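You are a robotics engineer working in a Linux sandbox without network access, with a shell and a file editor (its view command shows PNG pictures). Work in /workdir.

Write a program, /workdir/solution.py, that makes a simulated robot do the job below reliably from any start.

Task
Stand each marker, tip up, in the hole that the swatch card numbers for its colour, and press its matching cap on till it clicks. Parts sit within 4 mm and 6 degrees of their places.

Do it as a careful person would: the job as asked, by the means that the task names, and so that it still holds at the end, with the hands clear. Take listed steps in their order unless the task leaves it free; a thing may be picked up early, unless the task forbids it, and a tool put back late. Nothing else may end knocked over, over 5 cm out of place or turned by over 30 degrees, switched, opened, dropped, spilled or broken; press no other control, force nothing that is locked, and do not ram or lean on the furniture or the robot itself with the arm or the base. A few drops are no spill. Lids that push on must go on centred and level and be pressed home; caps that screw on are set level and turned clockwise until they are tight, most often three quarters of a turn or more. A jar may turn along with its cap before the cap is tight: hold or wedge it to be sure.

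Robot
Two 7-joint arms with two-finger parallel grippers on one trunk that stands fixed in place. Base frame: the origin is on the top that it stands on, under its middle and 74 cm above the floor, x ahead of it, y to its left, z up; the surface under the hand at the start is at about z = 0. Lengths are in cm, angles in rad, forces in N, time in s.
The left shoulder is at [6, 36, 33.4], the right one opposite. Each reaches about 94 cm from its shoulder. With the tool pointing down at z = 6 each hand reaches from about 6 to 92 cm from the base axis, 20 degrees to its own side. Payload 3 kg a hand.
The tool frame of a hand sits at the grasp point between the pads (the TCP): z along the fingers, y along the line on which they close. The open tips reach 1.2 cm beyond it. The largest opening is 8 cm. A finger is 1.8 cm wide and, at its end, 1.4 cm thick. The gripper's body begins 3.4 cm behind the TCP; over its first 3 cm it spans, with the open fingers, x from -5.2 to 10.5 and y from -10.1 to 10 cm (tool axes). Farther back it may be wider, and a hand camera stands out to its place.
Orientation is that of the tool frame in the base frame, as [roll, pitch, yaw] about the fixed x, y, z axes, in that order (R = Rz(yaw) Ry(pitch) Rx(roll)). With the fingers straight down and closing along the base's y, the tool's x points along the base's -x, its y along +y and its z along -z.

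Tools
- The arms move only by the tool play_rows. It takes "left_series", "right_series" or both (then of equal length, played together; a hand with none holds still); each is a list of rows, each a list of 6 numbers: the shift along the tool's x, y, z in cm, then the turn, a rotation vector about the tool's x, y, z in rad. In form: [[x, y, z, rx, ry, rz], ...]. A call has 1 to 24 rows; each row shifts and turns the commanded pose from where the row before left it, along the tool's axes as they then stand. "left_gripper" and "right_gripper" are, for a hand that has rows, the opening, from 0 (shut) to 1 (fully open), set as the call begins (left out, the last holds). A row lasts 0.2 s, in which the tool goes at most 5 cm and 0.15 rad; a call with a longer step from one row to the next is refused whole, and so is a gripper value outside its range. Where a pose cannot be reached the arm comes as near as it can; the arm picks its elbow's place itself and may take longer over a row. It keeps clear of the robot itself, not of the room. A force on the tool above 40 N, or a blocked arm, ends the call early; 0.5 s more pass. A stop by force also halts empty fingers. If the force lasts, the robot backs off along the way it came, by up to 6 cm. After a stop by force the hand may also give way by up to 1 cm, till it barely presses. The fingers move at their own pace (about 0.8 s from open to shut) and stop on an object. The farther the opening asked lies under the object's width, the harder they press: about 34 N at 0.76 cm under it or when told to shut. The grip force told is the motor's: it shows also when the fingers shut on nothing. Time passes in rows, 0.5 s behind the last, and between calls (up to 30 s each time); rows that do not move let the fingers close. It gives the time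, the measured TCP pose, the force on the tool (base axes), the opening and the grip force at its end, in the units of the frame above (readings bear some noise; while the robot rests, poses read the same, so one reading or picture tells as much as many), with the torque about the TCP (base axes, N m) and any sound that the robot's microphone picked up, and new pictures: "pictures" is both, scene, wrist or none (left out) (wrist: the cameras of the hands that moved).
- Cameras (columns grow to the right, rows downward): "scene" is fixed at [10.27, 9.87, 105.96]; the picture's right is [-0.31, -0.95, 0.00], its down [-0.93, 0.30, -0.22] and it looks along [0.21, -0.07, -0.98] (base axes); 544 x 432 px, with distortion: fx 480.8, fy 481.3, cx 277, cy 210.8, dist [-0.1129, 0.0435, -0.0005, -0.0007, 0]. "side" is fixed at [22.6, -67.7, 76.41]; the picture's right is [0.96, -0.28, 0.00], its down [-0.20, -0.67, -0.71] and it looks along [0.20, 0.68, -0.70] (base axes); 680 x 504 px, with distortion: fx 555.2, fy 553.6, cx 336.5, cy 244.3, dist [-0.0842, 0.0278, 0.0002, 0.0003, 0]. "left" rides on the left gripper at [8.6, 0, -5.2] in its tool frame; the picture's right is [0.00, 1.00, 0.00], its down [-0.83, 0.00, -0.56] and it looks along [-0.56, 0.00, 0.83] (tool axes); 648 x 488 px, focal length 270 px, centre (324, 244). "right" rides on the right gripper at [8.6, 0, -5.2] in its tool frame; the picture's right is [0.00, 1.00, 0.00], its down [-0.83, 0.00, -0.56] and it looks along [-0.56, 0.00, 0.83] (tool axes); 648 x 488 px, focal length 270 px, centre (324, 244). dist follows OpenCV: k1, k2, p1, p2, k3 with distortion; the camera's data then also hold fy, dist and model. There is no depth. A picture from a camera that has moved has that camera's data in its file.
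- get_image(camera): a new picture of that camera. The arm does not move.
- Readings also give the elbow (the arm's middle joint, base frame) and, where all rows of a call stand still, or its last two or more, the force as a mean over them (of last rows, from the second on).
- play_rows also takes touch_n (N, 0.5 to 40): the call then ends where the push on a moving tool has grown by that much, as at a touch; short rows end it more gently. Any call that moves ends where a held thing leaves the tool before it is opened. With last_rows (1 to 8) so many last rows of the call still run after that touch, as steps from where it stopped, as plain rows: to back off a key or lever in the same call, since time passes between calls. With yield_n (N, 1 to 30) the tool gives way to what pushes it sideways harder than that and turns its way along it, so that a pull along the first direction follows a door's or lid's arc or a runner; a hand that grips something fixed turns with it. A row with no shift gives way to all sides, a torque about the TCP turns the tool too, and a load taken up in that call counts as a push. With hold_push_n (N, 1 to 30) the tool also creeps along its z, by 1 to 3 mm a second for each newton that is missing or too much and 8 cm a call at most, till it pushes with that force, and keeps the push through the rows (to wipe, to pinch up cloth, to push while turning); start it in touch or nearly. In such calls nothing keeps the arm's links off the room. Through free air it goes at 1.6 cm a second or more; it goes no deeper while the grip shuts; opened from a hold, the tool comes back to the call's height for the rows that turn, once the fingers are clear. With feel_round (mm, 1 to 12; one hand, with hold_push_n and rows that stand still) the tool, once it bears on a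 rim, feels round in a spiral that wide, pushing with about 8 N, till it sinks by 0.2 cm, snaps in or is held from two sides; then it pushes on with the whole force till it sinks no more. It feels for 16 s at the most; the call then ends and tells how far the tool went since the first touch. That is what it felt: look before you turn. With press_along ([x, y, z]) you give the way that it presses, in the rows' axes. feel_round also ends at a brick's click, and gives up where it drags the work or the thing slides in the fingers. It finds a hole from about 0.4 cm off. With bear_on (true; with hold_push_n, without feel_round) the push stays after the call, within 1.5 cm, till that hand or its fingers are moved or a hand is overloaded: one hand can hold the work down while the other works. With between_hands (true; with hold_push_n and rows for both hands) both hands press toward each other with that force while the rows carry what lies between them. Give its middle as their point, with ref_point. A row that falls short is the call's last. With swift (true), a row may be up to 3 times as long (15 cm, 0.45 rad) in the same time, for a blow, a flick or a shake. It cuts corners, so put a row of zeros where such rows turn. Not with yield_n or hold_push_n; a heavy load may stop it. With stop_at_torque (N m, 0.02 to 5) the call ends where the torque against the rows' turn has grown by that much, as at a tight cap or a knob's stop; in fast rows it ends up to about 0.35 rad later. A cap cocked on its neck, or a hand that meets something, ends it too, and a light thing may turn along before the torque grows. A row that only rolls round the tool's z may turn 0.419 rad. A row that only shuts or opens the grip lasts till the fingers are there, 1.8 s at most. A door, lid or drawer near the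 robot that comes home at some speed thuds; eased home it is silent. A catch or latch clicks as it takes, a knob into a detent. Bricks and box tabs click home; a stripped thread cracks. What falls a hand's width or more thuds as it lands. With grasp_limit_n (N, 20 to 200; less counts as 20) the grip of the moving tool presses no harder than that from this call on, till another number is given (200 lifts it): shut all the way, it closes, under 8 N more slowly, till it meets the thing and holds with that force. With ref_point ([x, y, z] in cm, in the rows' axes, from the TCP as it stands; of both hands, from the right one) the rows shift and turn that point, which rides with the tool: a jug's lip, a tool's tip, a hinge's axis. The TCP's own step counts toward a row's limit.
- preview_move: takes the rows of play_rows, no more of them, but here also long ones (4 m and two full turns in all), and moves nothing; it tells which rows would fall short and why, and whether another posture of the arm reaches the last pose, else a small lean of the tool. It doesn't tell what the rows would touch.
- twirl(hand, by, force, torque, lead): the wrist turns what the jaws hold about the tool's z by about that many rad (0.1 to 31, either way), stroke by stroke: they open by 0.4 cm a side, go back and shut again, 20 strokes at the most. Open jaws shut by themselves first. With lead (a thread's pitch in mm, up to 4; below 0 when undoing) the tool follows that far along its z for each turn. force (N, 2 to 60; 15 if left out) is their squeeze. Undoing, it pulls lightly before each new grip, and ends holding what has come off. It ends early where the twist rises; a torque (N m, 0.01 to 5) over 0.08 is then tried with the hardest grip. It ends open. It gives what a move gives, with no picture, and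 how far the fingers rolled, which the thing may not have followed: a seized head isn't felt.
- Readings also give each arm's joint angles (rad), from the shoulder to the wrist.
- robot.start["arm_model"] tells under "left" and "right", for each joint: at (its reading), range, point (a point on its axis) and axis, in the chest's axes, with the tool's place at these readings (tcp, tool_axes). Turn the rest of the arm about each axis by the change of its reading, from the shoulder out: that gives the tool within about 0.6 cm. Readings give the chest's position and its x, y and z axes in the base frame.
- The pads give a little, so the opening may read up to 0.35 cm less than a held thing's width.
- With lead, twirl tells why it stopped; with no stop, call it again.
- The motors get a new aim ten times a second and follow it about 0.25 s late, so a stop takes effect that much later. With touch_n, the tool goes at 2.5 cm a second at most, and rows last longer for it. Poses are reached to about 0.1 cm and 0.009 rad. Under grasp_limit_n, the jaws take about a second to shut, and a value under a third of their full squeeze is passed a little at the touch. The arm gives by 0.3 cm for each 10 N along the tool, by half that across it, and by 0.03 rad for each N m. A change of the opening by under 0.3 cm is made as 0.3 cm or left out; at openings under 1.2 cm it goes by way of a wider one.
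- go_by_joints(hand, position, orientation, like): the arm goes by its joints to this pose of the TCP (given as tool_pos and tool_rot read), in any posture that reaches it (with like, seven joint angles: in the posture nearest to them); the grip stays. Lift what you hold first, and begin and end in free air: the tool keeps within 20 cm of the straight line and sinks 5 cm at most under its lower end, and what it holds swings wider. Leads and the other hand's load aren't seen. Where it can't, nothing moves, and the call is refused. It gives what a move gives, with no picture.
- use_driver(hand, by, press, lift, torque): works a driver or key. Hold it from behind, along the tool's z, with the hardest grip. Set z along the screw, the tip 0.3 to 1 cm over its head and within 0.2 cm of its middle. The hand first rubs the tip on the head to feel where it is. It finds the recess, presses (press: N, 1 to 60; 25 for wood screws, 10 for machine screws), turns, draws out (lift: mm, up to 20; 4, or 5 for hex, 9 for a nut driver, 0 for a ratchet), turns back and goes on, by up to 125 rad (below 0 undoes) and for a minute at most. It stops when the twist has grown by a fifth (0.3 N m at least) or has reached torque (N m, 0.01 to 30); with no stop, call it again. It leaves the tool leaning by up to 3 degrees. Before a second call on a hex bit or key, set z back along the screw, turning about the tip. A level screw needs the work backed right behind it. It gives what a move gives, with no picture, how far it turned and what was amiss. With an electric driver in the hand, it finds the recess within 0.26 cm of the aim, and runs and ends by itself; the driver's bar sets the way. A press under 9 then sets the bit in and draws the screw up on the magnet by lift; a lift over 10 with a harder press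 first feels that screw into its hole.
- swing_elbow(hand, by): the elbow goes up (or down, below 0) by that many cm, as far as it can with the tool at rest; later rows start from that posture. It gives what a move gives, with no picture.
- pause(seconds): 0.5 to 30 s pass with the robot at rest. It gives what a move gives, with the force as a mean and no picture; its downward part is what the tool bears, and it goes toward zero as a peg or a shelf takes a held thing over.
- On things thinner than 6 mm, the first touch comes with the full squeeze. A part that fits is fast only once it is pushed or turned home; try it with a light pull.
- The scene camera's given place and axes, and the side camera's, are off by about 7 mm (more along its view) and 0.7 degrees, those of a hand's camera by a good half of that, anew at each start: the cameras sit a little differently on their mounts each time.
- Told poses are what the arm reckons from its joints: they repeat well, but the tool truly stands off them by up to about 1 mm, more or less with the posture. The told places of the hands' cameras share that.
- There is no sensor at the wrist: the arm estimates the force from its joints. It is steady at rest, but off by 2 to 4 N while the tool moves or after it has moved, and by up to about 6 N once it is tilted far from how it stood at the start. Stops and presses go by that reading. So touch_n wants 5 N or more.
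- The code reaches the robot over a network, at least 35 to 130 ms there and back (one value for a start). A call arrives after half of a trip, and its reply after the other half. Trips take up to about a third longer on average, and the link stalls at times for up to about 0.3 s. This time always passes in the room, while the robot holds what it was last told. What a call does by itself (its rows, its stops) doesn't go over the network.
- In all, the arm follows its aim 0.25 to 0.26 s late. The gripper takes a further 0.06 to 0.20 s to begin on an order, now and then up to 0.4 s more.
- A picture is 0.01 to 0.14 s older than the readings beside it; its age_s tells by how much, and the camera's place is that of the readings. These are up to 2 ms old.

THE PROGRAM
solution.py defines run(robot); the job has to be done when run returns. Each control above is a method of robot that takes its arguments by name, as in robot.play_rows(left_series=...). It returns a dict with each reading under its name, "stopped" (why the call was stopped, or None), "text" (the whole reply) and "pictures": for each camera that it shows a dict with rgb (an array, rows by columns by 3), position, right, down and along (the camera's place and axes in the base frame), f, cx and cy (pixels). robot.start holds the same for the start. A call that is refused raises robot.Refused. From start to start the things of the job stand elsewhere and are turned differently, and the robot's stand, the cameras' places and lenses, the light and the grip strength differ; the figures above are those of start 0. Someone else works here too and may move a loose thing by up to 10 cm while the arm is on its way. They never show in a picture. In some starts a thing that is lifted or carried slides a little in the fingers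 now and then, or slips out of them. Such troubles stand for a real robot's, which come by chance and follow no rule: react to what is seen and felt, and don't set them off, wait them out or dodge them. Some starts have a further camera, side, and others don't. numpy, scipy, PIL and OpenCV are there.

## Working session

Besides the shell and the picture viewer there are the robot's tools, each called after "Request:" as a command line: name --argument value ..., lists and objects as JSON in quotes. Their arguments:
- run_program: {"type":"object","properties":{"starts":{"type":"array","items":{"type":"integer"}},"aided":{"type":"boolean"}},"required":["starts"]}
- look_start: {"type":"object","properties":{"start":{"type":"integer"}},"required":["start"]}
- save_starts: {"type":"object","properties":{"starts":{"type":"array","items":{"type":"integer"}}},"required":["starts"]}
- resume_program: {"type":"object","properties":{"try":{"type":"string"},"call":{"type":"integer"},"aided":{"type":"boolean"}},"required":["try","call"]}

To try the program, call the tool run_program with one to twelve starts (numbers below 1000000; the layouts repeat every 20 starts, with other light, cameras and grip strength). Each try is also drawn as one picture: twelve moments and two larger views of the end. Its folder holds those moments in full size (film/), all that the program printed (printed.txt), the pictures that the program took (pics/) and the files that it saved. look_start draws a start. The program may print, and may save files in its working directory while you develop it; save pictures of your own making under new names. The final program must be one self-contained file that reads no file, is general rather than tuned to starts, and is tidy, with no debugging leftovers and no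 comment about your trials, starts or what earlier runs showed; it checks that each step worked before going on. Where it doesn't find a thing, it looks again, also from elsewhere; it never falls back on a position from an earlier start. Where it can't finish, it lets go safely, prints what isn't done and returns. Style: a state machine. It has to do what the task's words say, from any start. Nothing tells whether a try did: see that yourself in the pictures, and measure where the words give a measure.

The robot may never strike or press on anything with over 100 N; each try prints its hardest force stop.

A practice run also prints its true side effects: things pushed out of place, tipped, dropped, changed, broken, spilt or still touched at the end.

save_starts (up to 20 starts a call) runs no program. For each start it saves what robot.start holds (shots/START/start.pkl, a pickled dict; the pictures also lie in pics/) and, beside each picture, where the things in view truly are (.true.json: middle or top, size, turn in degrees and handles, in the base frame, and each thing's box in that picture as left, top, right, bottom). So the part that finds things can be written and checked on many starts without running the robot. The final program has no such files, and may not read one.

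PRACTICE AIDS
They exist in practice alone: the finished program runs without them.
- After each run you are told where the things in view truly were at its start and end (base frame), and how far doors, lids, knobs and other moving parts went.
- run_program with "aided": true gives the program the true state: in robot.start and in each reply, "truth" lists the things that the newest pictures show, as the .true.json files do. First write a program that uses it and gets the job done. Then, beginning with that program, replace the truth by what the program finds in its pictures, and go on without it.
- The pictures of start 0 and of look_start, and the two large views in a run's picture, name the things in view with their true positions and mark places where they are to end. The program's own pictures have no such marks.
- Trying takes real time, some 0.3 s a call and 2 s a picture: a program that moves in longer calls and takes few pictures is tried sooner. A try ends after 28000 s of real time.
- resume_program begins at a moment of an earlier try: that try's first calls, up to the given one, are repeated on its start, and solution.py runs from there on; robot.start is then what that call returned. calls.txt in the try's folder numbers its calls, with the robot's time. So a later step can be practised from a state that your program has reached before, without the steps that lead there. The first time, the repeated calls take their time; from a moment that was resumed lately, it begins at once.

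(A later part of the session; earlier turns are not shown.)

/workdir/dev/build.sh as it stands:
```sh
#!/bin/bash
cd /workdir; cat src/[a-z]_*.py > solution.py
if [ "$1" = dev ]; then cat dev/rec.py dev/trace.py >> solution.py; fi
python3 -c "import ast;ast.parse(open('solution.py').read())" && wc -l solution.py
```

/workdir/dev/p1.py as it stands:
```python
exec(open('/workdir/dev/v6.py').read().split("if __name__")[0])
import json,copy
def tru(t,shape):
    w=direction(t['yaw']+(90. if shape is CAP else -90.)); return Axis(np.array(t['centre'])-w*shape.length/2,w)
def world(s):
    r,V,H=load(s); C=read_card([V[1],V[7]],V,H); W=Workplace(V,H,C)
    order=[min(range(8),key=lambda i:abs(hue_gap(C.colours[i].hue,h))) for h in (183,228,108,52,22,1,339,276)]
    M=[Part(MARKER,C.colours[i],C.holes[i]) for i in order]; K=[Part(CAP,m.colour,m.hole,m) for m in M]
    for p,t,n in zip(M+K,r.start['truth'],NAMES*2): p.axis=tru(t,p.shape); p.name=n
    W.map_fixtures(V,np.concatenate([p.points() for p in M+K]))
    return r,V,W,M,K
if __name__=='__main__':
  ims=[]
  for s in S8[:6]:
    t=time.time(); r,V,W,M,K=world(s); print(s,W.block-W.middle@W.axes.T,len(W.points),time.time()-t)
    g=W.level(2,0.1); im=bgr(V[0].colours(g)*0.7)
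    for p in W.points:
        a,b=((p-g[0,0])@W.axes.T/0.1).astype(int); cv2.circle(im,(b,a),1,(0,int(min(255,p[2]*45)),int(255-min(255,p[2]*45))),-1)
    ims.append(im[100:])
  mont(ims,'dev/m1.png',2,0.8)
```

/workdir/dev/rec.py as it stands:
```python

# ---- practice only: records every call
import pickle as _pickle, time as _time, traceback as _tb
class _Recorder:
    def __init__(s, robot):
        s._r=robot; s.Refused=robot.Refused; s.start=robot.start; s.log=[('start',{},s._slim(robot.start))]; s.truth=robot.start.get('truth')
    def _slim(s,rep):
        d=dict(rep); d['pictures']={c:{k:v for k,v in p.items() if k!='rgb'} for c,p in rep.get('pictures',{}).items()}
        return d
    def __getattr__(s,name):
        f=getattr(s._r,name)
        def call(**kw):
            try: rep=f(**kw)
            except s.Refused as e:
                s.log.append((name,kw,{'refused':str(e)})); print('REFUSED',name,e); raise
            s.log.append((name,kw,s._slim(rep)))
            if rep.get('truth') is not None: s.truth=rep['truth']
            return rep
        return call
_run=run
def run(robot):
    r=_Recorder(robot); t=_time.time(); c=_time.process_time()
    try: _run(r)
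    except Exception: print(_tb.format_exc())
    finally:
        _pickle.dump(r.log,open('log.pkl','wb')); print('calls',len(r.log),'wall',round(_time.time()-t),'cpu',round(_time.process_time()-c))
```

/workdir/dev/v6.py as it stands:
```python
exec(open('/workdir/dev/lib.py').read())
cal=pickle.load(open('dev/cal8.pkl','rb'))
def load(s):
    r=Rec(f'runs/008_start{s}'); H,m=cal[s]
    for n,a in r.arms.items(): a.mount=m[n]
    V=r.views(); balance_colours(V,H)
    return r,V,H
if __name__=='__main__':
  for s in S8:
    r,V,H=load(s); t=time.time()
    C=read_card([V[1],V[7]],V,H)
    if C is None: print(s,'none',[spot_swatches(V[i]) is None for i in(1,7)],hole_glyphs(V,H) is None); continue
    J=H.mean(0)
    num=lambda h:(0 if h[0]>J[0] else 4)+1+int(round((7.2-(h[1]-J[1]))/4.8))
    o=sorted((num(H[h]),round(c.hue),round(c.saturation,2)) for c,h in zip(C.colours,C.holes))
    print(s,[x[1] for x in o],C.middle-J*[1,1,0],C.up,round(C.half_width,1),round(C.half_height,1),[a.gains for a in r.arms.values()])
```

```bash
cd /workdir && cat src/h_job.py
```

```text
# ---------------------------------------------------------------- the job

MOST_TRIES = 9              # for each part in each round
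MOST_ROUNDS = 3
MOST_UPSETS = 8             # interrupted moves in a row
FIRST_LOOK = 5.9            # from a part's lower end down to the hole or the tip that it goes to
IN_PLACE = 0.36             # the support that shows a part where it belongs
# Where to feel for a way in, ahead of and beside the best guess. The camera is less sure of how far ahead.
PROBES = ((0, 0), (0.2, 0), (-0.2, 0), (0, 0.17), (0, -0.17), (0.4, 0), (-0.4, 0))


class State(Enum):
    SURVEY = auto()         # find the holes, read the card, map the work place and the parts
    CHOOSE = auto()         # the next part, and how to take it
    SEARCH = auto()         # look for a part that isn't where it was
    APPROACH = auto()       # go over it and look once more
    PICK = auto()
    LAY_DOWN = auto()       # put it where it can be taken properly
    CARRY = auto()          # swing it upright over its place
    STAND = auto()          # a marker into its hole
    PRESS = auto()          # a cap onto its marker
    CONFIRM = auto()        # see that it stayed there
    TAMP = auto()           # push home a cap that has not clicked
    RECOVER = auto()        # a move ended early
    REVIEW = auto()         # look over the work, and take up again what isn't done
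    DONE = auto()


class Interrupted(Exception):
    """A move could not be made or did not get there, or the part left the fingers."""


class Job:
    def __init__(self, robot):
        self.robot = robot
        self.arms = [Arm(robot, "left"), Arm(robot, "right")]
        self.place = self.planner = None
        self.markers, self.caps = [], []
        self.parked = set()
        self.part = self.grasp = None       # the part in work, and how it is taken
        self.grip = None                    # where it is in the tool frame, while it is held
        self.heading = 0.0                  # of the hand that sets it in place
        self.relay = False                  # it is only to be laid down elsewhere
        self.upsets = self.rounds = 0

    def run(self):
        state = State.SURVEY
        while state is not State.DONE:
            try:
                state = getattr(self, state.name.lower())()
            except (Interrupted, self.robot.Refused):
                state = State.RECOVER
        self.finish()

    # -- moving about

    def parking(self, arm):
        beside = 40 if self.place is None else min(46, 47 + arm.side * self.place.middle[1])
        return Pose(np.array([40, arm.side * beside, 36.0]), arm.mirrored(110), 0.0)

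    def park(self, arm):
        if arm not in self.parked:
            self.travel(arm, self.parking(arm), alone=False)
            arm.straighten()
            self.parked.add(arm)

    def route(self, arm, goal, opening=None):
        """The corners of a free way to goal for the hand and what it holds, or None."""
        if self.planner is None:
            return [pose.at_height(max(arm.pose.pos[2], goal.pos[2])) for pose in (arm.pose, goal)]
        carrying = self.grip is not None and arm is self.arm
        held = self.grip.at(np.array([0, self.part.shape.length])) if carrying else None
        cloud = self.planner.obstacles(self.part if carrying else None)
        return self.planner.route(arm, goal, cloud, held, max(arm.width, opening or 0))

    def travel(self, arm, goal, opening=None, alone=True):
        """Up, across and down to goal, with the other arm out of the way."""
        for other in self.arms:
            if alone and other is not arm:
                self.park(other)
        self.parked.discard(arm)
        goal = arm.wound(goal)
        corners = self.route(arm, goal, opening)
        if corners is None:
            raise Interrupted
        if np.linalg.norm(corners[0].pos - arm.pose.pos) > 0.1:
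            self.shift(arm, corners[0])
        arm.next_opening = opening
        if not all(arm.fly(corner) for corner in corners[1:]):
            raise Interrupted
        if abs(arm.joints[2]) > 0.15:
            arm.straighten()
        if np.linalg.norm(goal.pos - arm.pose.pos) > 0.02:
            self.shift(arm, goal)

    def shift(self, arm, *poses, **options):
        if self.dropped() or not arm.move(*poses, **options):
            raise Interrupted

    def views_from(self, viewpoints):
        """A view from each of these (arm, pose) that can be got to."""
        for arm, pose in viewpoints:
            with suppress(Interrupted):
                self.travel(arm, pose, FULL_OPENING)
                yield View(arm)

    def views_of_block(self):
        return self.views_from(self.planner.viewpoints(self.place.middle + 6 * UP, 22, FROM_BEYOND))

    # -- the part in the fingers

    def dropped(self):
        return self.grip is not None and self.arm.width < 0.5

    def held_axis(self):
        return self.grip.from_frame(self.arm.pos, self.arm.rot)

    def upright_at(self, end):
        return upright_pose(self.grip, end, self.heading)

    def line_up(self, spot, height, margin):
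        """Bring the part down over a spot in two steps, and see at each how it sits in the fingers. Gives the views."""
        views = []
        for rise in (FIRST_LOOK, height):
            self.shift(self.arm, self.upright_at(spot + rise * UP), step=2.0)
            views.append(View(self.arm))
            grip, support = fit_held(self.part, views[-1], self.grasp.grip, margin)
            if support > 0.4:
                self.grip = grip
        return views

    def thread(self, ledge, height, depth):
        """Lower the part from height above a ledge to depth below it, feeling about if it catches. True once past."""
        arm = self.arm
        for ahead, aside in PROBES:
            spot = ledge + ahead * direction(self.heading) + aside * direction(self.heading + 90)
            self.shift(arm, self.upright_at(spot + height * UP), step=1.0)
            arm.feel(self.upright_at(spot - depth * UP), step=0.3)
            sunk = ledge[2] - self.held_axis().end[2]
            if sunk > 0.6 * depth:
                return True
            self.shift(arm, arm.pose.raised(max(sunk, 0) + 0.5), step=0.5)
            height = max(-sunk, 0) + 0.5
        return False

    def lift_to(self, z):
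        """Straight up, until the part's lower end is at this height."""
        self.shift(self.arm, self.arm.pose.raised(z - self.held_axis().end[2]), step=1.0)

    def let_go(self, axis, rise):
        """Open the fingers a little, so that the part stays at axis, and go straight up."""
        self.arm.set_fingers(max(self.arm.width, self.grasp.width - 0.15) + 0.15 + 2 * RELEASE_GAP)
        self.part.axis, self.part.sure, self.grip = axis, False, None
        self.shift(self.arm, self.arm.pose.raised(rise), step=1.5)

    # -- states

    def survey(self):
        for arm in self.arms:
            self.shift(arm, arm.pose.at_height(38))
        views, card_views, holes = [], [], None
        overviews = ((0, 44, 0), (1, 42, -10), (0, 38, 12), (1, 48, 0))
        for view in self.views_from((self.arms[i], camera_pose([x, y, 42], 180, 30)) for i, x, y in overviews):
            views.append(view)
            holes = find_holes(view)
            if holes is not None:
                break
        for change in (0, 3, -3) if holes is not None else ():
            middle = holes.mean(axis=0)
            for arm in self.arms:
                at_card = camera_pose(middle + [5 + change, arm.side * 8, 31 + change], 180, -22)
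                poses = [camera_pose(middle + [5 + change, arm.side * 25, 26], 180, 21)]
                poses += [viewing_pose(middle, arm.mirrored(az), tilt + change, 19, ahead)
                          for az, tilt, ahead in ((180, 38, 5), (90, 34, 8), (30, -15, 8), (0, -50, 32))]
                card_views += self.views_from([(arm, at_card)])
                views += self.views_from((arm, pose) for pose in poses)
            measured = calibrate_cameras(views, holes)
            if measured is None:
                continue
            holes = measured
            balance_colours(views, holes)
            for view in card_views:
                view.calibrate()
            card = read_card(card_views, views, holes)
            if card is not None:
                self.take_stock(Workplace(views, holes, card), views, card_views)
                return State.CHOOSE
        return State.DONE

    def take_stock(self, place, views, card_views):
        self.place = place
        self.markers = [Part(MARKER, colour, hole) for colour, hole in zip(place.card.colours, place.card.holes)]
        self.caps = [Part(CAP, marker.colour, marker.hole, marker) for marker in self.markers]
        parts = self.markers + self.caps
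        for part in parts:
            locate(place, part, views + card_views)
        place.map_fixtures(views, np.concatenate([np.zeros((0, 3))] + [part.points() for part in parts if part.axis]))
        self.planner = Planner(place, self.arms, parts)

    def choose(self):
        """Row by row, the near one first, since the hand reaches in over the far one."""
        planner = self.planner
        left = [part for part in planner.parts if not part.home and part.tries < MOST_TRIES]
        for self.part in left:
            if planner.seated(self.part, self.part.axis):
                return State.CONFIRM
            if not self.part.sure:
                return State.SEARCH
        left.sort(key=lambda part: abs((part.axis.end - self.place.middle) @ self.place.axes[1]))
        # Standing markers leave the hand less room, so caps that would be shut in are moved first.
        early = [part for part in left if part.marker and not part.marker.home and not planner.can_wait(part)]
        if self.take_one(early, planner.moving_grasp, relay=True):
            return State.APPROACH
        for turn in range(4):
            due = [part for part in left if planner.turn(part) == turn and (part.marker is None or part.marker.home)]
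            ready = [part for part in due if part.flat or (part.shape is MARKER and abs(part.axis.way[2]) < STEEP)]
            for least in (0.35, TIGHTEST):
                if (self.take_one(ready, partial(planner.working_grasp, least=least), relay=False)
                        or self.take_one(due, partial(planner.moving_grasp, least=least), relay=True)):
                    return State.APPROACH
            # What is passed over now is harder to place later, so it gets another look.
            for self.part in due:
                if self.part.tries < 3:
                    self.part.tries = 3
                    return State.SEARCH
        return State.REVIEW

    def take_one(self, parts, plan, relay):
        """Settle on the first of these parts for which plan finds a grasp. False if there is none."""
        for part in parts:
            grasp = plan(part)
            if grasp:
                self.part, self.grasp, self.arm, self.relay = part, grasp, grasp.arm, relay
                return True
        return False

    def search(self):
        """Look where the part was last seen, then all over the work place."""
        part, place = self.part, self.place
        part.sure = False
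        sweep = [place.middle + [x, y] @ place.axes - BLOCK_HEIGHT * UP
                 for x, y in ((12, 0), (8, 28), (8, -28), (-12, 0), (-10, 24), (-10, -24))]
        visited = []
        while sweep and not part.sure:
            middle = part.axis and part.axis.at(part.shape.length / 2)
            close = part.axis and len(visited) < 3 and all(np.linalg.norm(middle - spot) > 2 for spot in visited)
            visited += [middle] if close else []
            viewpoints = self.planner.viewpoints(*((middle, 24) if close else (sweep.pop(0), 32)), FROM_ABOVE)
            views = []
            for view in islice(self.views_from(viewpoints), 4 if close else 2):
                views.append(view)
                if len(views) > 1:
                    locate(place, part, views, any_slope=True)
                if part.sure:
                    break
            for other in self.planner.parts:
                shown = other.sure and all(in_sight(view, other.shape, other.axis) for view in views)
                if other is not part and not other.home and len(views) > 1 and (shown or not other.sure):
                    locate(place, other, views)
        if not part.sure:
            part.tries = MOST_TRIES
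        elif self.planner.seated(part, part.axis):
            return self.settle()
        return State.CHOOSE

    def approach(self):
        part, arm, grasp = self.part, self.arm, self.grasp
        part.tries += 1
        part.failures.append((grasp, 3.0))
        self.travel(arm, grasp.pose.raised(HOVER), grasp.opening)
        part.failures.pop()
        axis, support = fit_resting(part, View(arm))
        if support < WELL_SUPPORTED:
            return State.SEARCH
        pinch = (grasp.pose.pos - part.axis.end) @ part.axis.way
        moved = axis.at(pinch) - part.axis.at(pinch)
        turned = hue_gap(heading_of(axis.way), heading_of(part.axis.way)) * (abs(axis.way[2]) < STEEP)
        part.axis = axis
        if np.linalg.norm(moved) > 0.4 or abs(turned) > 8:
            return State.CHOOSE
        pose = grasp.pose.shifted(moved * [1, 1, 0])
        self.grasp = grasp._replace(pose=pose._replace(az=pose.az + turned))
        return State.PICK

    def pick(self):
        part, arm, grasp = self.part, self.arm, self.grasp
        self.shift(arm, grasp.pose.raised(3.5))
        blocked = arm.feel(grasp.pose, step=0.3) and arm.pos[2] > grasp.pose.pos[2] + 0.2
        if not blocked:
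            arm.set_fingers(0.0)
        if blocked or not -0.45 < arm.width - grasp.width < 0.35:
            part.sure = False
            part.failures.append((grasp, 0.45))
            arm.set_fingers(grasp.opening)
            self.shift(arm, arm.pose.raised(HOVER))
            return State.SEARCH
        self.grip, self.upsets = grasp.grip, 0
        if part.shape is MARKER and part.flat:
            self.planner.rests.append(part.axis)
        self.shift(arm, arm.pose.raised(3), step=1.0)
        return State.LAY_DOWN if self.relay else State.CARRY

    def lay_down(self):
        """On a free spot, or else back where it was."""
        part, arm = self.part, self.arm
        spots = self.planner.lay_bys(part, arm, self.grip, arm.width) if self.upsets < 3 else ()
        pose, spot = next((both for both in spots if self.route(arm, both[0].raised(4))), (self.grasp.pose, None))
        self.travel(arm, pose.raised(4))
        arm.feel(pose, step=0.35)
        if not spot:
            part.failures.append((self.grasp, 3.0))
            self.let_go(part.axis, 5)
            return State.SEARCH
        self.let_go(laid_level(part, self.held_axis(), spot.end[2]), 5)
        part.sure = part.flat = True
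        return State.CHOOSE

    def carry(self):
        part, arm, planner = self.part, self.arm, self.planner
        pose = planner.seating(part, arm, self.grip, planner.obstacles(part, part.marker))
        if pose is None:
            return State.LAY_DOWN
        self.heading = pose.az
        self.travel(arm, pose.raised(HOLE_DEPTH + FIRST_LOOK))
        return State.STAND if part.shape is MARKER else State.PRESS

    def sight_hole(self, view):
        """The part's hole, as this view sees it and the free ones round it."""
        holes = self.place.holes
        free = holes[[marker.hole for marker in self.markers if not marker.home]]
        offsets = [view.at_height(pixel, holes[0, 2]) - free[i] for i, pixel in spot_holes(view, free, 0.5).items()]
        return holes[self.part.hole] + (np.median(offsets, axis=0) if offsets else 0)

    def stand(self):
        hole = self.place.holes[self.part.hole]
        for height in (1.6, 2.6):
            views = self.line_up(hole, height, 0.1)
            if self.thread(self.sight_hole(views[-1]), 0.9, HOLE_DEPTH + 0.3):
                self.let_go(self.planner.seat(self.part), 6)
                return State.CONFIRM
        return State.LAY_DOWN

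    def press(self):
        """Only the last attempt leaves a cap on its marker that has not clicked."""
        cap, marker, seat = self.part, self.part.marker, self.planner.seat(self.part)
        for height, margin, last in ((1.6, 0.3, False), (2.2, 0.12, False), (1.2, 0.2, True)):
            tip = marker.axis.at(MARKER.length)
            self.stands(marker, *self.line_up(tip, height, margin))
            self.arm.clicked = False
            borne = self.thread(marker.axis.at(NOSE), MARKER.length - NOSE + 0.7, 0.95) and self.push_home(seat.end)
            if self.arm.clicked or (borne and last):
                cap.clicked = self.arm.clicked
                self.let_go(seat, 4.5)
                return State.CONFIRM
            self.lift_to(tip[2] + 1.6)
        marker.home = marker.sure = False
        return State.LAY_DOWN

    def push_home(self, seat):
        """Push the cap down its marker until it clicks. True if it is borne there."""
        arm = self.arm
        arm.feel(self.upright_at(seat + 0.5 * UP), step=0.3)
        borne = False
        if self.held_axis().end[2] < seat[2] + 1.2:
            for force in (20, 33):
                if not arm.clicked:
                    borne = arm.feel(self.upright_at(seat - 1.5 * UP), force, step=0.12) or arm.force[2] > 12
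        return borne

    def stands(self, part, *views):
        """Whether these views show the part where it belongs; if so, its place is brought up to date."""
        axis, support = fit_standing(part, views, self.planner.seat(part))
        if support < IN_PLACE or not self.planner.seated(part, axis):
            return False
        part.axis = axis
        return True

    def confirm(self):
        if any(self.stands(self.part, view) for view in chain([View(self.arm)], islice(self.views_of_block(), 3))):
            return self.settle()
        self.part.clicked = False
        return State.SEARCH

    def settle(self):
        """The part is where it belongs. A cap is home only once it has clicked."""
        if self.part.shape is CAP and not self.part.clicked:
            return State.TAMP
        self.part.home = self.part.sure = True
        return State.CHOOSE

    def tamp(self):
        """Push on the cap's top with the shut fingers, harder than a grip can."""
        cap = self.part
        cap.tries += 1
        self.arm = arm = self.planner.nearest_arms(cap.axis.end)[0]
        pose = arm.wound(Pose(cap.axis.at(CAP.length) + finger_reach(0) * UP, arm.mirrored(150), 0.0))
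        self.travel(arm, pose.raised(2.5), 0.0)
        arm.clicked = False
        borne = arm.feel(pose.raised(-1), step=0.3) and arm.feel(arm.pose.raised(-2.5), 32, step=0.12)
        # A cap that bears this much at the height of its seat was home already.
        cap.clicked = arm.clicked or (borne and arm.pos[2] - finger_reach(0) < self.planner.seat(cap).at(CAP.length)[2] + 0.2)
        self.shift(arm, arm.pose.raised(5))
        cap.home = cap.sure = cap.clicked
        return State.CHOOSE

    def recover(self):
        self.upsets += 1
        if self.upsets > MOST_UPSETS:
            return State.DONE
        if self.dropped():
            part, axis = self.part, self.held_axis()
            part.axis = self.planner.seat(part)
            if np.linalg.norm((axis.end - part.axis.end)[:2]) > 1:
                part.axis = laid_level(part, axis, self.place.mat_z + part.shape.radius)
            part.sure, self.grip = False, None
        for arm in self.arms:
            arm.adopt_reading()
            if arm.pos[2] < 24:
                arm.move(arm.pose.raised(5), step=1.0)
            arm.straighten()
        if self.planner is None:
            return State.SURVEY
        self.part.tries += 1
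        return State.CHOOSE if self.grip is None else State.LAY_DOWN

    def review(self):
        unseen = [cap if cap.home else cap.marker for cap in self.caps if cap.marker.home]
        for view in islice(self.views_of_block(), 3):
            unseen = [part for part in unseen if not self.stands(part, view)]
            if not unseen:
                break
        for part in unseen:
            part.home = False
        for part in self.planner.parts:
            if not part.home:
                part.sure, part.tries, part.failures = False, 0, []
        self.rounds += 1
        return State.DONE if self.rounds == MOST_ROUNDS or all(cap.home for cap in self.caps) else State.CHOOSE

    def finish(self):
        if self.grip is not None:
            self.arm.feel(self.arm.pose.at_height(self.place.table_z))
            with suppress(Interrupted):
                self.let_go(self.held_axis(), 8)
        for arm in self.arms:
            with suppress(Interrupted):
                self.park(arm)
        if self.planner is None:
            print("Not done: the block and the swatch card could not be made out.")
        for part in self.markers + self.caps:
            if not part.home:
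                print(f"Not done: the {part.shape.name} of hue {part.colour.hue:.0f} degrees is not in its place.")


def run(robot):
    Job(robot).run()
```

```bash
cd /workdir && cat src/g_find.py && cat dev/p5.py && cat dev/faults.py
```

```text
# ---------------------------------------------------------------- keeping track of the parts

WELL_SUPPORTED = 0.55
FULL_LEAN = 1.05            # how far the tip of a marker is off when it leans in its hole

# flat: it is known to lie level on the surface under it.  stereo: it was seen from two sides.
Sighting = namedtuple("Sighting", "axis support flat stereo")


def in_sight(view, shape, axis):
    return view.shows(axis.at(np.linspace(0, shape.length, 5))).mean() > 0.9 and view.steepness(axis.end) > 0.55


def behind(view, points, part):
    """Which of these points the view sees in line with a part."""
    ends = view.project(part.axis.at(np.array([-0.3, part.shape.length + 0.3])))
    offsets, span = view.project(points) - ends[0], ends[1] - ends[0]
    shares = np.clip(offsets @ span / max(span @ span, 1), 0, 1)
    width = 1.1 * view.focal / np.linalg.norm(part.axis.at(part.shape.length) - view.eye)
    return np.linalg.norm(offsets - shares[..., None] * span, axis=-1) < width


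def unclaimed(place, part, view, points):
    """Which of these points could show the part's colour because it is there, and for no other reason."""
    free = view.shows(points) & (view.steepness(points) > 0.55) & ~on_card(place.card, view, points)
    return free & ~behind(view, points, part.marker) if part.marker and part.marker.axis else free


def level_guesses(place, part, views):
    """Where the part may be lying, going by single views; the likeliest first."""
    low, high = (place.level(z, 0.35).reshape(-1, 3) for z in (place.mat_z + 0.8, place.middle[2] + 0.7))
    grid = np.concatenate([low, high[place.beyond(place.block, high) < 2]])
    found = [search_picture(view, part.shape, part.colour, grid[unclaimed(place, part, view, grid)]) for view in views]
    return [axis for score, axis in sorted(found, key=lambda guess: -guess[0])[:3] if score > 0.3]


def sloping_guesses(place, part, views):
    """Where the part may be leaning or standing on end, going by where the views agree on its colour."""
    shape, cell = part.shape, 0.4
    flat = place.level(place.table_z, cell).reshape(-1, 3)
    points = np.concatenate([flat + height * UP for height in np.arange(0.4, 10.5, cell)])
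    votes = np.zeros(len(points))
    for view in views:
        coloured = np.nonzero(sample(part.colour.match(view.rgb, 12).astype(np.float32), view.project(points)) > 0.5)[0]
        votes[coloured] += unclaimed(place, part, view, points[coloured])
    points = points[votes >= max(2, votes.max() - (len(views) > 2))]
    if len(points) < 4:
        return []
    crowds = cKDTree(points).query_ball_point(points, 0.6 * shape.length)
    points = points[max(crowds, key=len)]
    middle = points.mean(axis=0)
    if shape is MARKER:
        way = np.linalg.svd(points - middle, full_matrices=False)[2][0]
        middle = middle + np.quantile((points - middle) @ way, [0.02, 0.98]).mean() * way
        return [Axis(middle - shape.length / 2 * way, way)]
    slopes = np.radians(np.arange(-90, 91, 15.0))[:, None, None]
    ways = (np.cos(slopes) * direction(np.arange(0, 360, 15.0)) + np.sin(slopes) * UP).reshape(-1, 3)
    ends = middle - shape.anchor * ways
    scores = sum(likeness(view, shape, part.colour, ends, ways) for view in views)
    return [Axis(ends[i], ways[i]) for i in np.argsort(-scores)[:2]]


def flat_height(place, shape, axis):
    """The height of a part's axis if it lies flat about here; None where it can't."""
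    line = axis.at(np.linspace(0, shape.length, 5))
    if place.beyond(place.block, line[2]) < 0:
        surface = place.middle[2]
    elif place.beyond(place.mat, line[2]) < -0.3:
        on_rails = shape is MARKER and line[2, 2] - shape.radius > place.mat_z + RAIL_HEIGHT / 2
        surface = place.mat_z + on_rails * RAIL_HEIGHT
    elif place.beyond(place.mat, line).min() > 0.4:
        surface = place.table_z
    else:
        return None
    near = np.abs(line[:, 2] - surface - shape.radius).max() < (0.5 if shape is MARKER else 1.5)
    return surface + shape.radius if near else None


def sight(place, part, views, axis):
    """Fit a loose part from a rough guess. A slope hardly shows in pictures, so flat is preferred where it fits."""
    shape, ends = part.shape, np.array([0, part.shape.length])
    for doubt, least in ((1.2, 0.0), (0.4, 0.3)):
        showing = [view for view in views if in_sight(view, shape, axis)
                   and likeness(view, shape, part.colour, *axis)[0] >= least]
        showing = sorted(showing, key=lambda view: np.linalg.norm(view.eye - axis.end))[:4]
        if not showing:
            return Sighting(axis, 0.0, False, False)
        heights = [(station, UP, axis.at(station)[2], 1.0) for station in ends]
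        axis, support = fit_outline(showing, shape, part.colour, axis, heights, doubt)
    rays = unit(np.array([view.eye for view in showing]) - axis.end)
    stereo, height = (rays @ rays.T).min() < np.cos(np.radians(14)), flat_height(place, shape, axis)
    if height is not None:
        heights = [(station, UP, height, 0.02) for station in ends]
        flat, flat_support = fit_outline(showing, shape, part.colour, axis, heights, 0.3)
        if flat_support > support - 0.15:
            return Sighting(flat, flat_support, True, stereo)
    return Sighting(axis, support, False, stereo)


def merit(sighting):
    return sighting.support + 0.15 * sighting.stereo + 0.05 * sighting.flat


def sight_either_way(place, part, views, axis):
    """A marker fits fairly well the wrong way round, a little shifted, so both ways are tried."""
    sightings = [sight(place, part, views, axis)]
    for shift in (0, -1.4, 1.4) if part.shape is MARKER and sightings[0].support > 0.25 else ():
        first = sightings[0].axis
        sightings.append(sight(place, part, views, Axis(first.at(MARKER.length + shift), -first.way)))
    return max(sightings, key=merit)


def locate(place, part, views, any_slope=False):
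    """Look for a loose part in these views, and bring its place up to date if it shows."""
    sightings = [sight_either_way(place, part, views, part.axis)] if part.axis else []
    for guesses in (level_guesses, sloping_guesses)[:1 + any_slope]:
        if not any(sighting.support > 0.7 and sighting.stereo for sighting in sightings):
            sightings += [sight_either_way(place, part, views, guess) for guess in guesses(place, part, views)]
    best = max((sighting for sighting in sightings if sighting.support > WELL_SUPPORTED), key=merit, default=None)
    if best is None or (part.sure and part.flat and part.shift(part.axis, best.axis) < 0.8):
        return
    if best.stereo or not part.sure:
        part.axis, part.flat, part.sure = best.axis, best.flat, best.stereo


def fit_resting(part, view):
    """A closer look at a part that should lie as before: (axis, support)."""
    heights = [(station, UP, part.axis.at(station)[2], 0.02) for station in (0, part.shape.length)]
    return fit_outline([view], part.shape, part.colour, part.axis, heights, 0.6)


def fit_standing(part, views, seat):
    """A marker in its hole, or the cap on it, given where it belongs: (axis, support).

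    It stands upright or leans against the hole's side. A lean towards the camera shows only in two views.
    """
    shape, foot = (MARKER_IN_HOLE, 0.0) if part.shape is MARKER else (CAP, -CAP_SEAT)
    toward = direction(heading_of(views[-1].eye - seat.end))
    across, mouth = np.cross(UP, toward), foot + HOLE_DEPTH

    def fit(views, at_mouth, at_foot):
        beliefs = [(station, way, seat.at(station) @ way, tolerance) for station, way, tolerance in (
            (foot, UP, 0.5), (mouth, toward, at_mouth), (mouth, across, 0.08), (foot, toward, at_foot), (foot, across, 0.15))]
        return fit_outline(views, shape, part.colour, seat, beliefs, 0.9)

    if len(views) > 1:
        axis, support = fit(views, 0.08, 0.15)
        ahead, aside = (axis.at(shape.length) - seat.end) @ np.array([toward, across]).T
        if abs(ahead) > 0.38:
            ahead = np.sign(ahead) * np.sqrt(max(FULL_LEAN ** 2 - aside ** 2, 0.15))
            return Axis(axis.end, unit(seat.at(shape.length) + ahead * toward + aside * across - axis.end)), support
    return fit(views[-1:], 0.04, 0.02)


def fit_held(part, view, grip, margin):
    """Where a part is in the fingers: (grip, support). It has slid or swung only if that fits better by this margin."""
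    shape, sideways = part.shape, view.tool_rot[:, 1]
    axis, pinch = grip.from_frame(view.tool_pos, view.tool_rot), -grip.end @ grip.way
    across = np.cross(axis.way, sideways)

    def swung(stations, swings):
        ways = np.multiply.outer(np.cos(swings), axis.way) + np.multiply.outer(np.sin(swings), across)
        return Axis(axis.at(pinch) - np.asarray(stations)[..., None] * ways, ways)

    def fit(station, swing, slack):
        start, far = swung(station, swing), station - 100
        beliefs = [(station, sideways, view.tool_pos @ sideways, 0.1), (far, sideways, view.tool_pos @ sideways, 1.5),
                   (station, across, start.at(station) @ across, 0.05 * slack), (far, across, start.at(far) @ across, 2 * slack ** 2),
                   (station, axis.way, start.at(station) @ axis.way, 0.3 * slack)]
        found, support = fit_outline([view], shape, part.colour, start, beliefs, 0.5)
        return found.in_frame(view.tool_pos, view.tool_rot), support

    stayed, support = fit(pinch, 0.0, 1)
    fits, colour = [], palette(view, shape, part.colour, axis)[0]
    stations = np.arange(0.4, shape.length + 0.5, 0.1)
    for swing in np.radians(np.arange(-24, 25, 6 if shape is MARKER else 12)) if support + margin < 1 else ():
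        scores = likeness(view, shape, colour, *swung(stations, np.full(len(stations), swing)))
        fits.append(fit(stations[(scores - 0.02 * np.abs(stations - pinch)).argmax()], swing, 3))
    return max([(stayed, support), *fits], key=lambda fit: fit[1] + margin * (fit[0] is stayed))
# a due part lands somewhere at random: can it be finished?
exec(open('/workdir/dev/p2.py').read().split("\nif __name__")[0])
kind,seed,N=sys.argv[1],int(sys.argv[2]),int(sys.argv[3]); rng=np.random.default_rng(seed); R=[]; t0=time.time()
for it in range(N):
    if time.time()-t0>500: break
    s=int(rng.integers(20)); j=layout(s); P=j.planner; W=j.place
    p=(j.markers if kind=='m' else j.caps)[rng.integers(8)]
    P.rests=[q.axis for q in j.markers]
    for q in P.parts:
        if q is not p and (P.turn(q)<P.turn(p) or P.turn(q)==P.turn(p) and rng.random()<.5): q.axis=P.seat(q); q.home=True
    cloud=P.obstacles(p); tree=cKDTree(cloud[:,:2]); L=p.shape.length
    while True:
        c=W.middle+[rng.uniform(-16,22),rng.uniform(-32,32),0]; w=direction(rng.uniform(0,360)); line=c+np.linspace(-.5,.5,15)[:,None]*L*w
        b=W.beyond(W.mat,line)
        if b.max()<0: z=W.mat_z
        elif b.min()>0.8: z=W.table_z
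        else: continue
        if tree.query(line[:,:2])[0].min()>0.75: break
    c[2]=z+p.shape.radius; p.axis=Axis(c-w*L/2,w); p.flat=True; t=time.time(); steps=[]
    for k in range(3):
        g=P.working_grasp(p,least=.35); rel=False
        if not g: g=P.moving_grasp(p,least=.35); rel=True
        if not g: g=P.working_grasp(p); rel=False
        if not g: g=P.moving_grasp(p); rel=True
        if not g:
            cl=P.obstacles(p); anyg=P.find_grasp(p,p.axis,moving_grasps(p,p.axis),cl,lambda g:True); steps.append('NOSPOT' if anyg else 'NOGRASP'); break
        g.arm.pose=j.parking(g.arm)
        if P.route(g.arm,g.pose.raised(HOVER),P.obstacles(),None,g.opening) is None: steps.append('noroute')
        if not rel: steps.append('ok'); break
        pose,p.axis=next(P.lay_bys(p,g.arm,g.grip,g.width)); steps.append('relay')
    R.append(steps[-1]=='ok' and 'noroute' not in steps)
    if not R[-1]: print(s,p.name,'turn',P.turn(p),'J',W.middle[:2].round(0),'off',(c-W.middle)[:2].round(0),'head %.0f'%heading_of(w),steps,'%.0fs'%(time.time()-t),flush=True)
print(kind,np.mean(R),len(R))

# ---- practice only: faults of my own making
_F_={'rng':None}
def _faults(job):
    if _F_['rng'] is None:
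        g=_F_['rng']=np.random.default_rng(int(abs(job.robot.start['right_tool_pos'][1]*1000+job.robot.start['left_tool_pos'][0]*37000)))
        o=g.permutation(8); _F_.update(drop={job.markers[o[0]],job.markers[o[1]],job.caps[o[2]]},tamp={job.caps[o[3]]},miss={job.caps[o[4]],job.caps[o[5]]})
    return _F_
_carry=Job.carry
def _c2(s):
    F=_faults(s); _F_['armed']=s.part in F['drop']; F['drop'].discard(s.part)
    try: return _carry(s)
    finally: _F_['armed']=False
Job.carry=_c2
_fly=Arm.fly
def _fly2(s,goal):
    if _F_.get('armed') and s is _R[0].job.arm and _R[0].job.grip is not None and np.linalg.norm((goal.pos-s.pose.pos)[:2])>3:
        _F_['armed']=False; share=_F_['rng'].uniform(0,0.9); _fly(s,s.pose.towards(goal,share)); s.set_fingers(2.2); s.set_fingers(0.0)
        _log('    FAULT drop',_nm(_R[0].job.part),'share %.1f'%share,_F(s.pose)); return False
    return _fly(s,goal)
Arm.fly=_fly2
_press=Job.press
def _pr2(s):
    F=_faults(s)
    if s.part in F['tamp']:
        F['tamp'].discard(s.part); seat=s.planner.seat(s.part); m=s.part.marker; _log('    FAULT unpressed',_nm(s.part))
        s.stands(m,*s.line_up(m.axis.at(14.3),1.6,0.3))
        if s.thread(m.axis.at(NOSE),2.05,0.95):
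            s.arm.feel(s.upright_at(seat.end+0.6*UP),step=0.3); s.let_go(seat,4.5); return State.CONFIRM
        s.lift_to(17.6)
    _F_['off']=s.part in F['miss']; F['miss'].discard(s.part)
    return _press(s)
Job.press=_pr2
_thread=Job.thread
def _t2(s,ledge,height,depth):
    if _F_.pop('off',False):
        d=_F_['rng'].choice([-.9,-.6,.6,.9]); ledge=ledge+d*direction(s.heading); _log('    FAULT miss',_nm(s.part),d)
    return _thread(s,ledge,height,depth)
Job.thread=_t2
```

```bash
cd /workdir && export OMP_NUM_THREADS=1 && cat dev/p2.py | head -60 && dev/build.sh && (timeout 560 python3 dev/p5.py c 1 100 > dev/p5_c1.txt 2>&1 & timeout 560 python3 dev/p5.py c 2 100 > dev/p5_c2.txt 2>&1; wait; cat dev/p5_c1.txt dev/p5_c2.txt)
```

```text
exec(open("/workdir/dev/p1.py").read().split("\nif __name__")[0])
BASE=world(3)
def layout(s):
    r,V,W0,M0,K0=BASE; T=pickle.load(open(f'shots/{s}/start.pkl','rb')).get('truth')
    if T is None:
        best={}
        for f in glob.glob(f'shots/{s}/pics/*.true.json'):
            d=json.load(open(f)); d=d if isinstance(d,list) else d['things']
            if len(d)>len(best): best=d
        T=best
    T=[t for t in T if 'marker' in t['name']]
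    if len(T)!=16: print(s,'only',len(T)); return None
    d=np.mean([t['centre'] for t in T[:8]],0)-np.mean([t['centre'] for t in r.start['truth'][:8]],0); d[2]=0
    W=copy.copy(W0); W.holes=W0.holes+d; W.middle=W0.middle+d; W.points=W0.points+d; W.mat=W0.mat+d@W.axes.T; W.block=W0.block+d@W.axes.T; W.card=W0.card._replace(middle=W0.card.middle+d)
    M=[Part(MARKER,m.colour,m.hole) for m in M0]; K=[Part(CAP,m.colour,m.hole,m) for m in M]
    for p,t,n in zip(M+K,T,NAMES*2):
        p.axis=tru(t,p.shape); p.name=n; p.sure=True; p.flat=t['tilt']==90
        if t['tilt']!=90:
            w=p.axis.way; c=np.array(t['centre']); up=1 if W.beyond(W.mat,c+w)<W.beyond(W.mat,c-w) else -1; a=np.radians(abs(90-t['tilt'])); w=w*np.cos(a)+up*np.sin(a)*UP; p.axis=Axis(c-w*p.shape.length/2,w)
    j=Job(r)
    for a in j.arms: a.pose=Pose(np.array([40.,a.side*36,36]),180.,0.)
    j.place=W; j.markers,j.caps=M,K; j.planner=Planner(W,j.arms,M+K); return j
F=lambda p:'%.0f,%.0f,%.0f,%.0f,%.0f'%(*p.pos,p.az,p.tilt)
def sim(j,verbose=False):
    out=[]; P=j.planner
    while True:
        st=j.choose()
        if st is State.SEARCH: out.append('S(%s)'%j.part.name); continue
        if st is not State.APPROACH: break
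        p,g=j.part,j.grasp; p.tries+=1; room=P.room(g.pose,g.opening,P.obstacles(p))
        def go(goal,held=None):
            a=g.arm; cs=P.route(a,a.wound(goal),P.obstacles(p if held is not None else None),held,g.opening)
            if cs is None: out.append('NR(%s %s %s>%s)'%(p.name[:2],a.name[0],F(a.pose),F(a.wound(goal))))
            
            a.pose=a.wound(goal)
        for o in j.arms:
            if o is not g.arm:
                if o not in j.parked and P.route(o,j.parking(o),P.obstacles(),None,3) is None: out.append('NP(%s %s)'%(o.name[0],F(o.pose)))
                o.pose=j.parking(o); j.parked.add(o)
        j.parked.discard(g.arm)
        go(g.pose.raised(HOVER)); g.arm.pose=g.pose.raised(3); held=g.grip.at(np.array([0,p.shape.length]))
        if j.relay:
            pose=next((q for q,_ in P.lay_bys(p,g.arm,g.grip,g.width) if P.route(g.arm,q.raised(4),P.obstacles(p),held,g.width)),None) or next(P.lay_bys(p,g.arm,g.grip,g.width))[0]; a=g.grip.from_frame(pose.pos,pose.rot); go(pose.raised(4),held)
            out.append('[%s%s]'%(p.name[:2],' %.2f'%room if room<.35 else '')); p.axis=a; p.flat=True
        else:
            seat=P.seating(p,g.arm,g.grip,P.obstacles(p,p.marker)); r2=P.room(seat,2.3,P.obstacles(p,p.marker))
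            if verbose or room<0.4 or r2<0.4: out.append('%s%s %s t%.0f s%.1f r%.2f az%.0f r%.2f;'%(p.shape.name[0],p.name[:3],g.arm.name[0],g.pose.tilt,-g.grip.end@g.grip.way,room,seat.az,r2))
            go(seat.raised(9.5),held); g.arm.pose=seat.raised(5); p.axis=P.seat(p); p.home=True
    return out,[(p.name,p.shape.name,(p.axis.at(2.3)-j.place.middle).round(1),round(heading_of(-p.axis.way))) for p in j.markers+j.caps if not p.home]
if __name__=='__main__':
  for s in map(int,sys.argv[1:]):
    j=layout(s)
    if j is None: continue
    t=time.time(); out,left=sim(j); print(s,'%.0fs'%(time.time()-t),' '.join(out),'LEFT' if left else '',left,flush=True)
1986 solution.py
18 yellow turn 3 J [27. -1.] off [  4. -12.] head 142 ['NOGRASP'] 3s
1 orange turn 1 J [27. -1.] off [-13.  30.] head -166 ['NOGRASP'] 4s
0 yellow turn 3 J [32. -1.] off [-15. -27.] head 78 ['NOGRASP'] 5s
19 orange turn 1 J [32. -6.] off [-14. -29.] head 76 ['NOGRASP'] 6s
3 yellow turn 3 J [32.  4.] off [ -1. -13.] head -67 ['NOGRASP'] 3s
8 yellow turn 3 J [27. -1.] off [-15. -26.] head 76 ['NOGRASP'] 5s
12 teal turn 3 J [32.  4.] off [-4. 12.] head -166 ['NOGRASP'] 2s
8 green turn 3 J [27. -1.] off [-13. -28.] head 32 ['NOGRASP'] 5s
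17 yellow turn 3 J [32. -6.] off [-11.  16.] head -106 ['NOGRASP'] 0s
7 violet turn 1 J [ 32. -11.] off [-15. -31.] head 118 ['NOGRASP'] 5s
4 yellow turn 3 J [27. -1.] off [-15.  23.] head -14 ['NOGRASP'] 4s
c 0.89 100
5 teal turn 3 J [27.  4.] off [-14.  24.] head -159 ['NOGRASP'] 5s
2 red turn 1 J [27. -1.] off [-12. -32.] head -34 ['NOGRASP'] 4s
4 violet turn 1 J [27. -1.] off [ -6. -31.] head -39 ['NOGRASP'] 4s
16 violet turn 1 J [27. -1.] off [ -7. -28.] head 61 ['NOGRASP'] 5s
3 pink turn 1 J [32.  4.] off [-12. -29.] head -77 ['NOGRASP'] 1s
2 blue turn 3 J [27. -1.] off [18.  3.] head -115 ['NOSPOT'] 6s
14 orange turn 1 J [27. -1.] off [22. 31.] head 76 ['NOGRASP'] 0s
12 green turn 3 J [32.  4.] off [-15. -26.] head -44 ['NOSPOT'] 8s
16 blue turn 3 J [27. -1.] off [-14.  27.] head -159 ['NOGRASP'] 5s
14 violet turn 1 J [27. -1.] off [-15.  27.] head 7 ['NOGRASP'] 4s
c 0.9 100
```

```bash
cd /workdir && export OMP_NUM_THREADS=1 && sed -e 's/rng.uniform(-16,22),rng.uniform(-32,32)/rng.uniform(-8,22),rng.uniform(-18,18)/' dev/p5.py > dev/p6.py && head -20 dev/p1.py && (timeout 560 python3 dev/p6.py c 1 130 > dev/p6_c1.txt 2>&1 & timeout 560 python3 dev/p6.py c 2 130 > dev/p6_c2.txt 2>&1; wait; cat dev/p6_c1.txt dev/p6_c2.txt)
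```

```text
exec(open('/workdir/dev/v6.py').read().split("if __name__")[0])
import json,copy
def tru(t,shape):
    w=direction(t['yaw']+(90. if shape is CAP else -90.)); return Axis(np.array(t['centre'])-w*shape.length/2,w)
def world(s):
    r,V,H=load(s); C=read_card([V[1],V[7]],V,H); W=Workplace(V,H,C)
    order=[min(range(8),key=lambda i:abs(hue_gap(C.colours[i].hue,h))) for h in (183,228,108,52,22,1,339,276)]
    M=[Part(MARKER,C.colours[i],C.holes[i]) for i in order]; K=[Part(CAP,m.colour,m.hole,m) for m in M]
    for p,t,n in zip(M+K,r.start['truth'],NAMES*2): p.axis=tru(t,p.shape); p.name=n
    W.map_fixtures(V,np.concatenate([p.points() for p in M+K]))
    return r,V,W,M,K
if __name__=='__main__':
  ims=[]
  for s in S8[:6]:
    t=time.time(); r,V,W,M,K=world(s); print(s,W.block-W.middle@W.axes.T,len(W.points),time.time()-t)
    g=W.level(2,0.1); im=bgr(V[0].colours(g)*0.7)
    for p in W.points:
        a,b=((p-g[0,0])@W.axes.T/0.1).astype(int); cv2.circle(im,(b,a),1,(0,int(min(255,p[2]*45)),int(255-min(255,p[2]*45))),-1)
    ims.append(im[100:])
  mont(ims,'dev/m1.png',2,0.8)
2 violet turn 1 J [27. -1.] off [  0. -12.] head -11 ['NOGRASP'] 3s
18 blue turn 3 J [27. -1.] off [ 7. -7.] head 63 ['NOGRASP'] 3s
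18 orange turn 1 J [27. -1.] off [-1. 15.] head 101 ['NOGRASP'] 3s
10 yellow turn 3 J [ 27. -11.] off [  6. -15.] head -159 ['relay', 'noroute', 'ok'] 8s
4 pink turn 1 J [27. -1.] off [  1. -12.] head -176 ['NOGRASP'] 3s
c 0.9615384615384616 130
8 blue turn 3 J [27. -1.] off [ 7. -3.] head -67 ['NOGRASP'] 4s
11 pink turn 1 J [32. -1.] off [ 5. 17.] head 40 ['NOGRASP'] 3s
9 orange turn 1 J [27. -1.] off [-3. 13.] head -29 ['NOGRASP'] 3s
10 teal turn 3 J [ 27. -11.] off [ 1. 12.] head -166 ['NOGRASP'] 3s
c 0.9692307692307692 130
```

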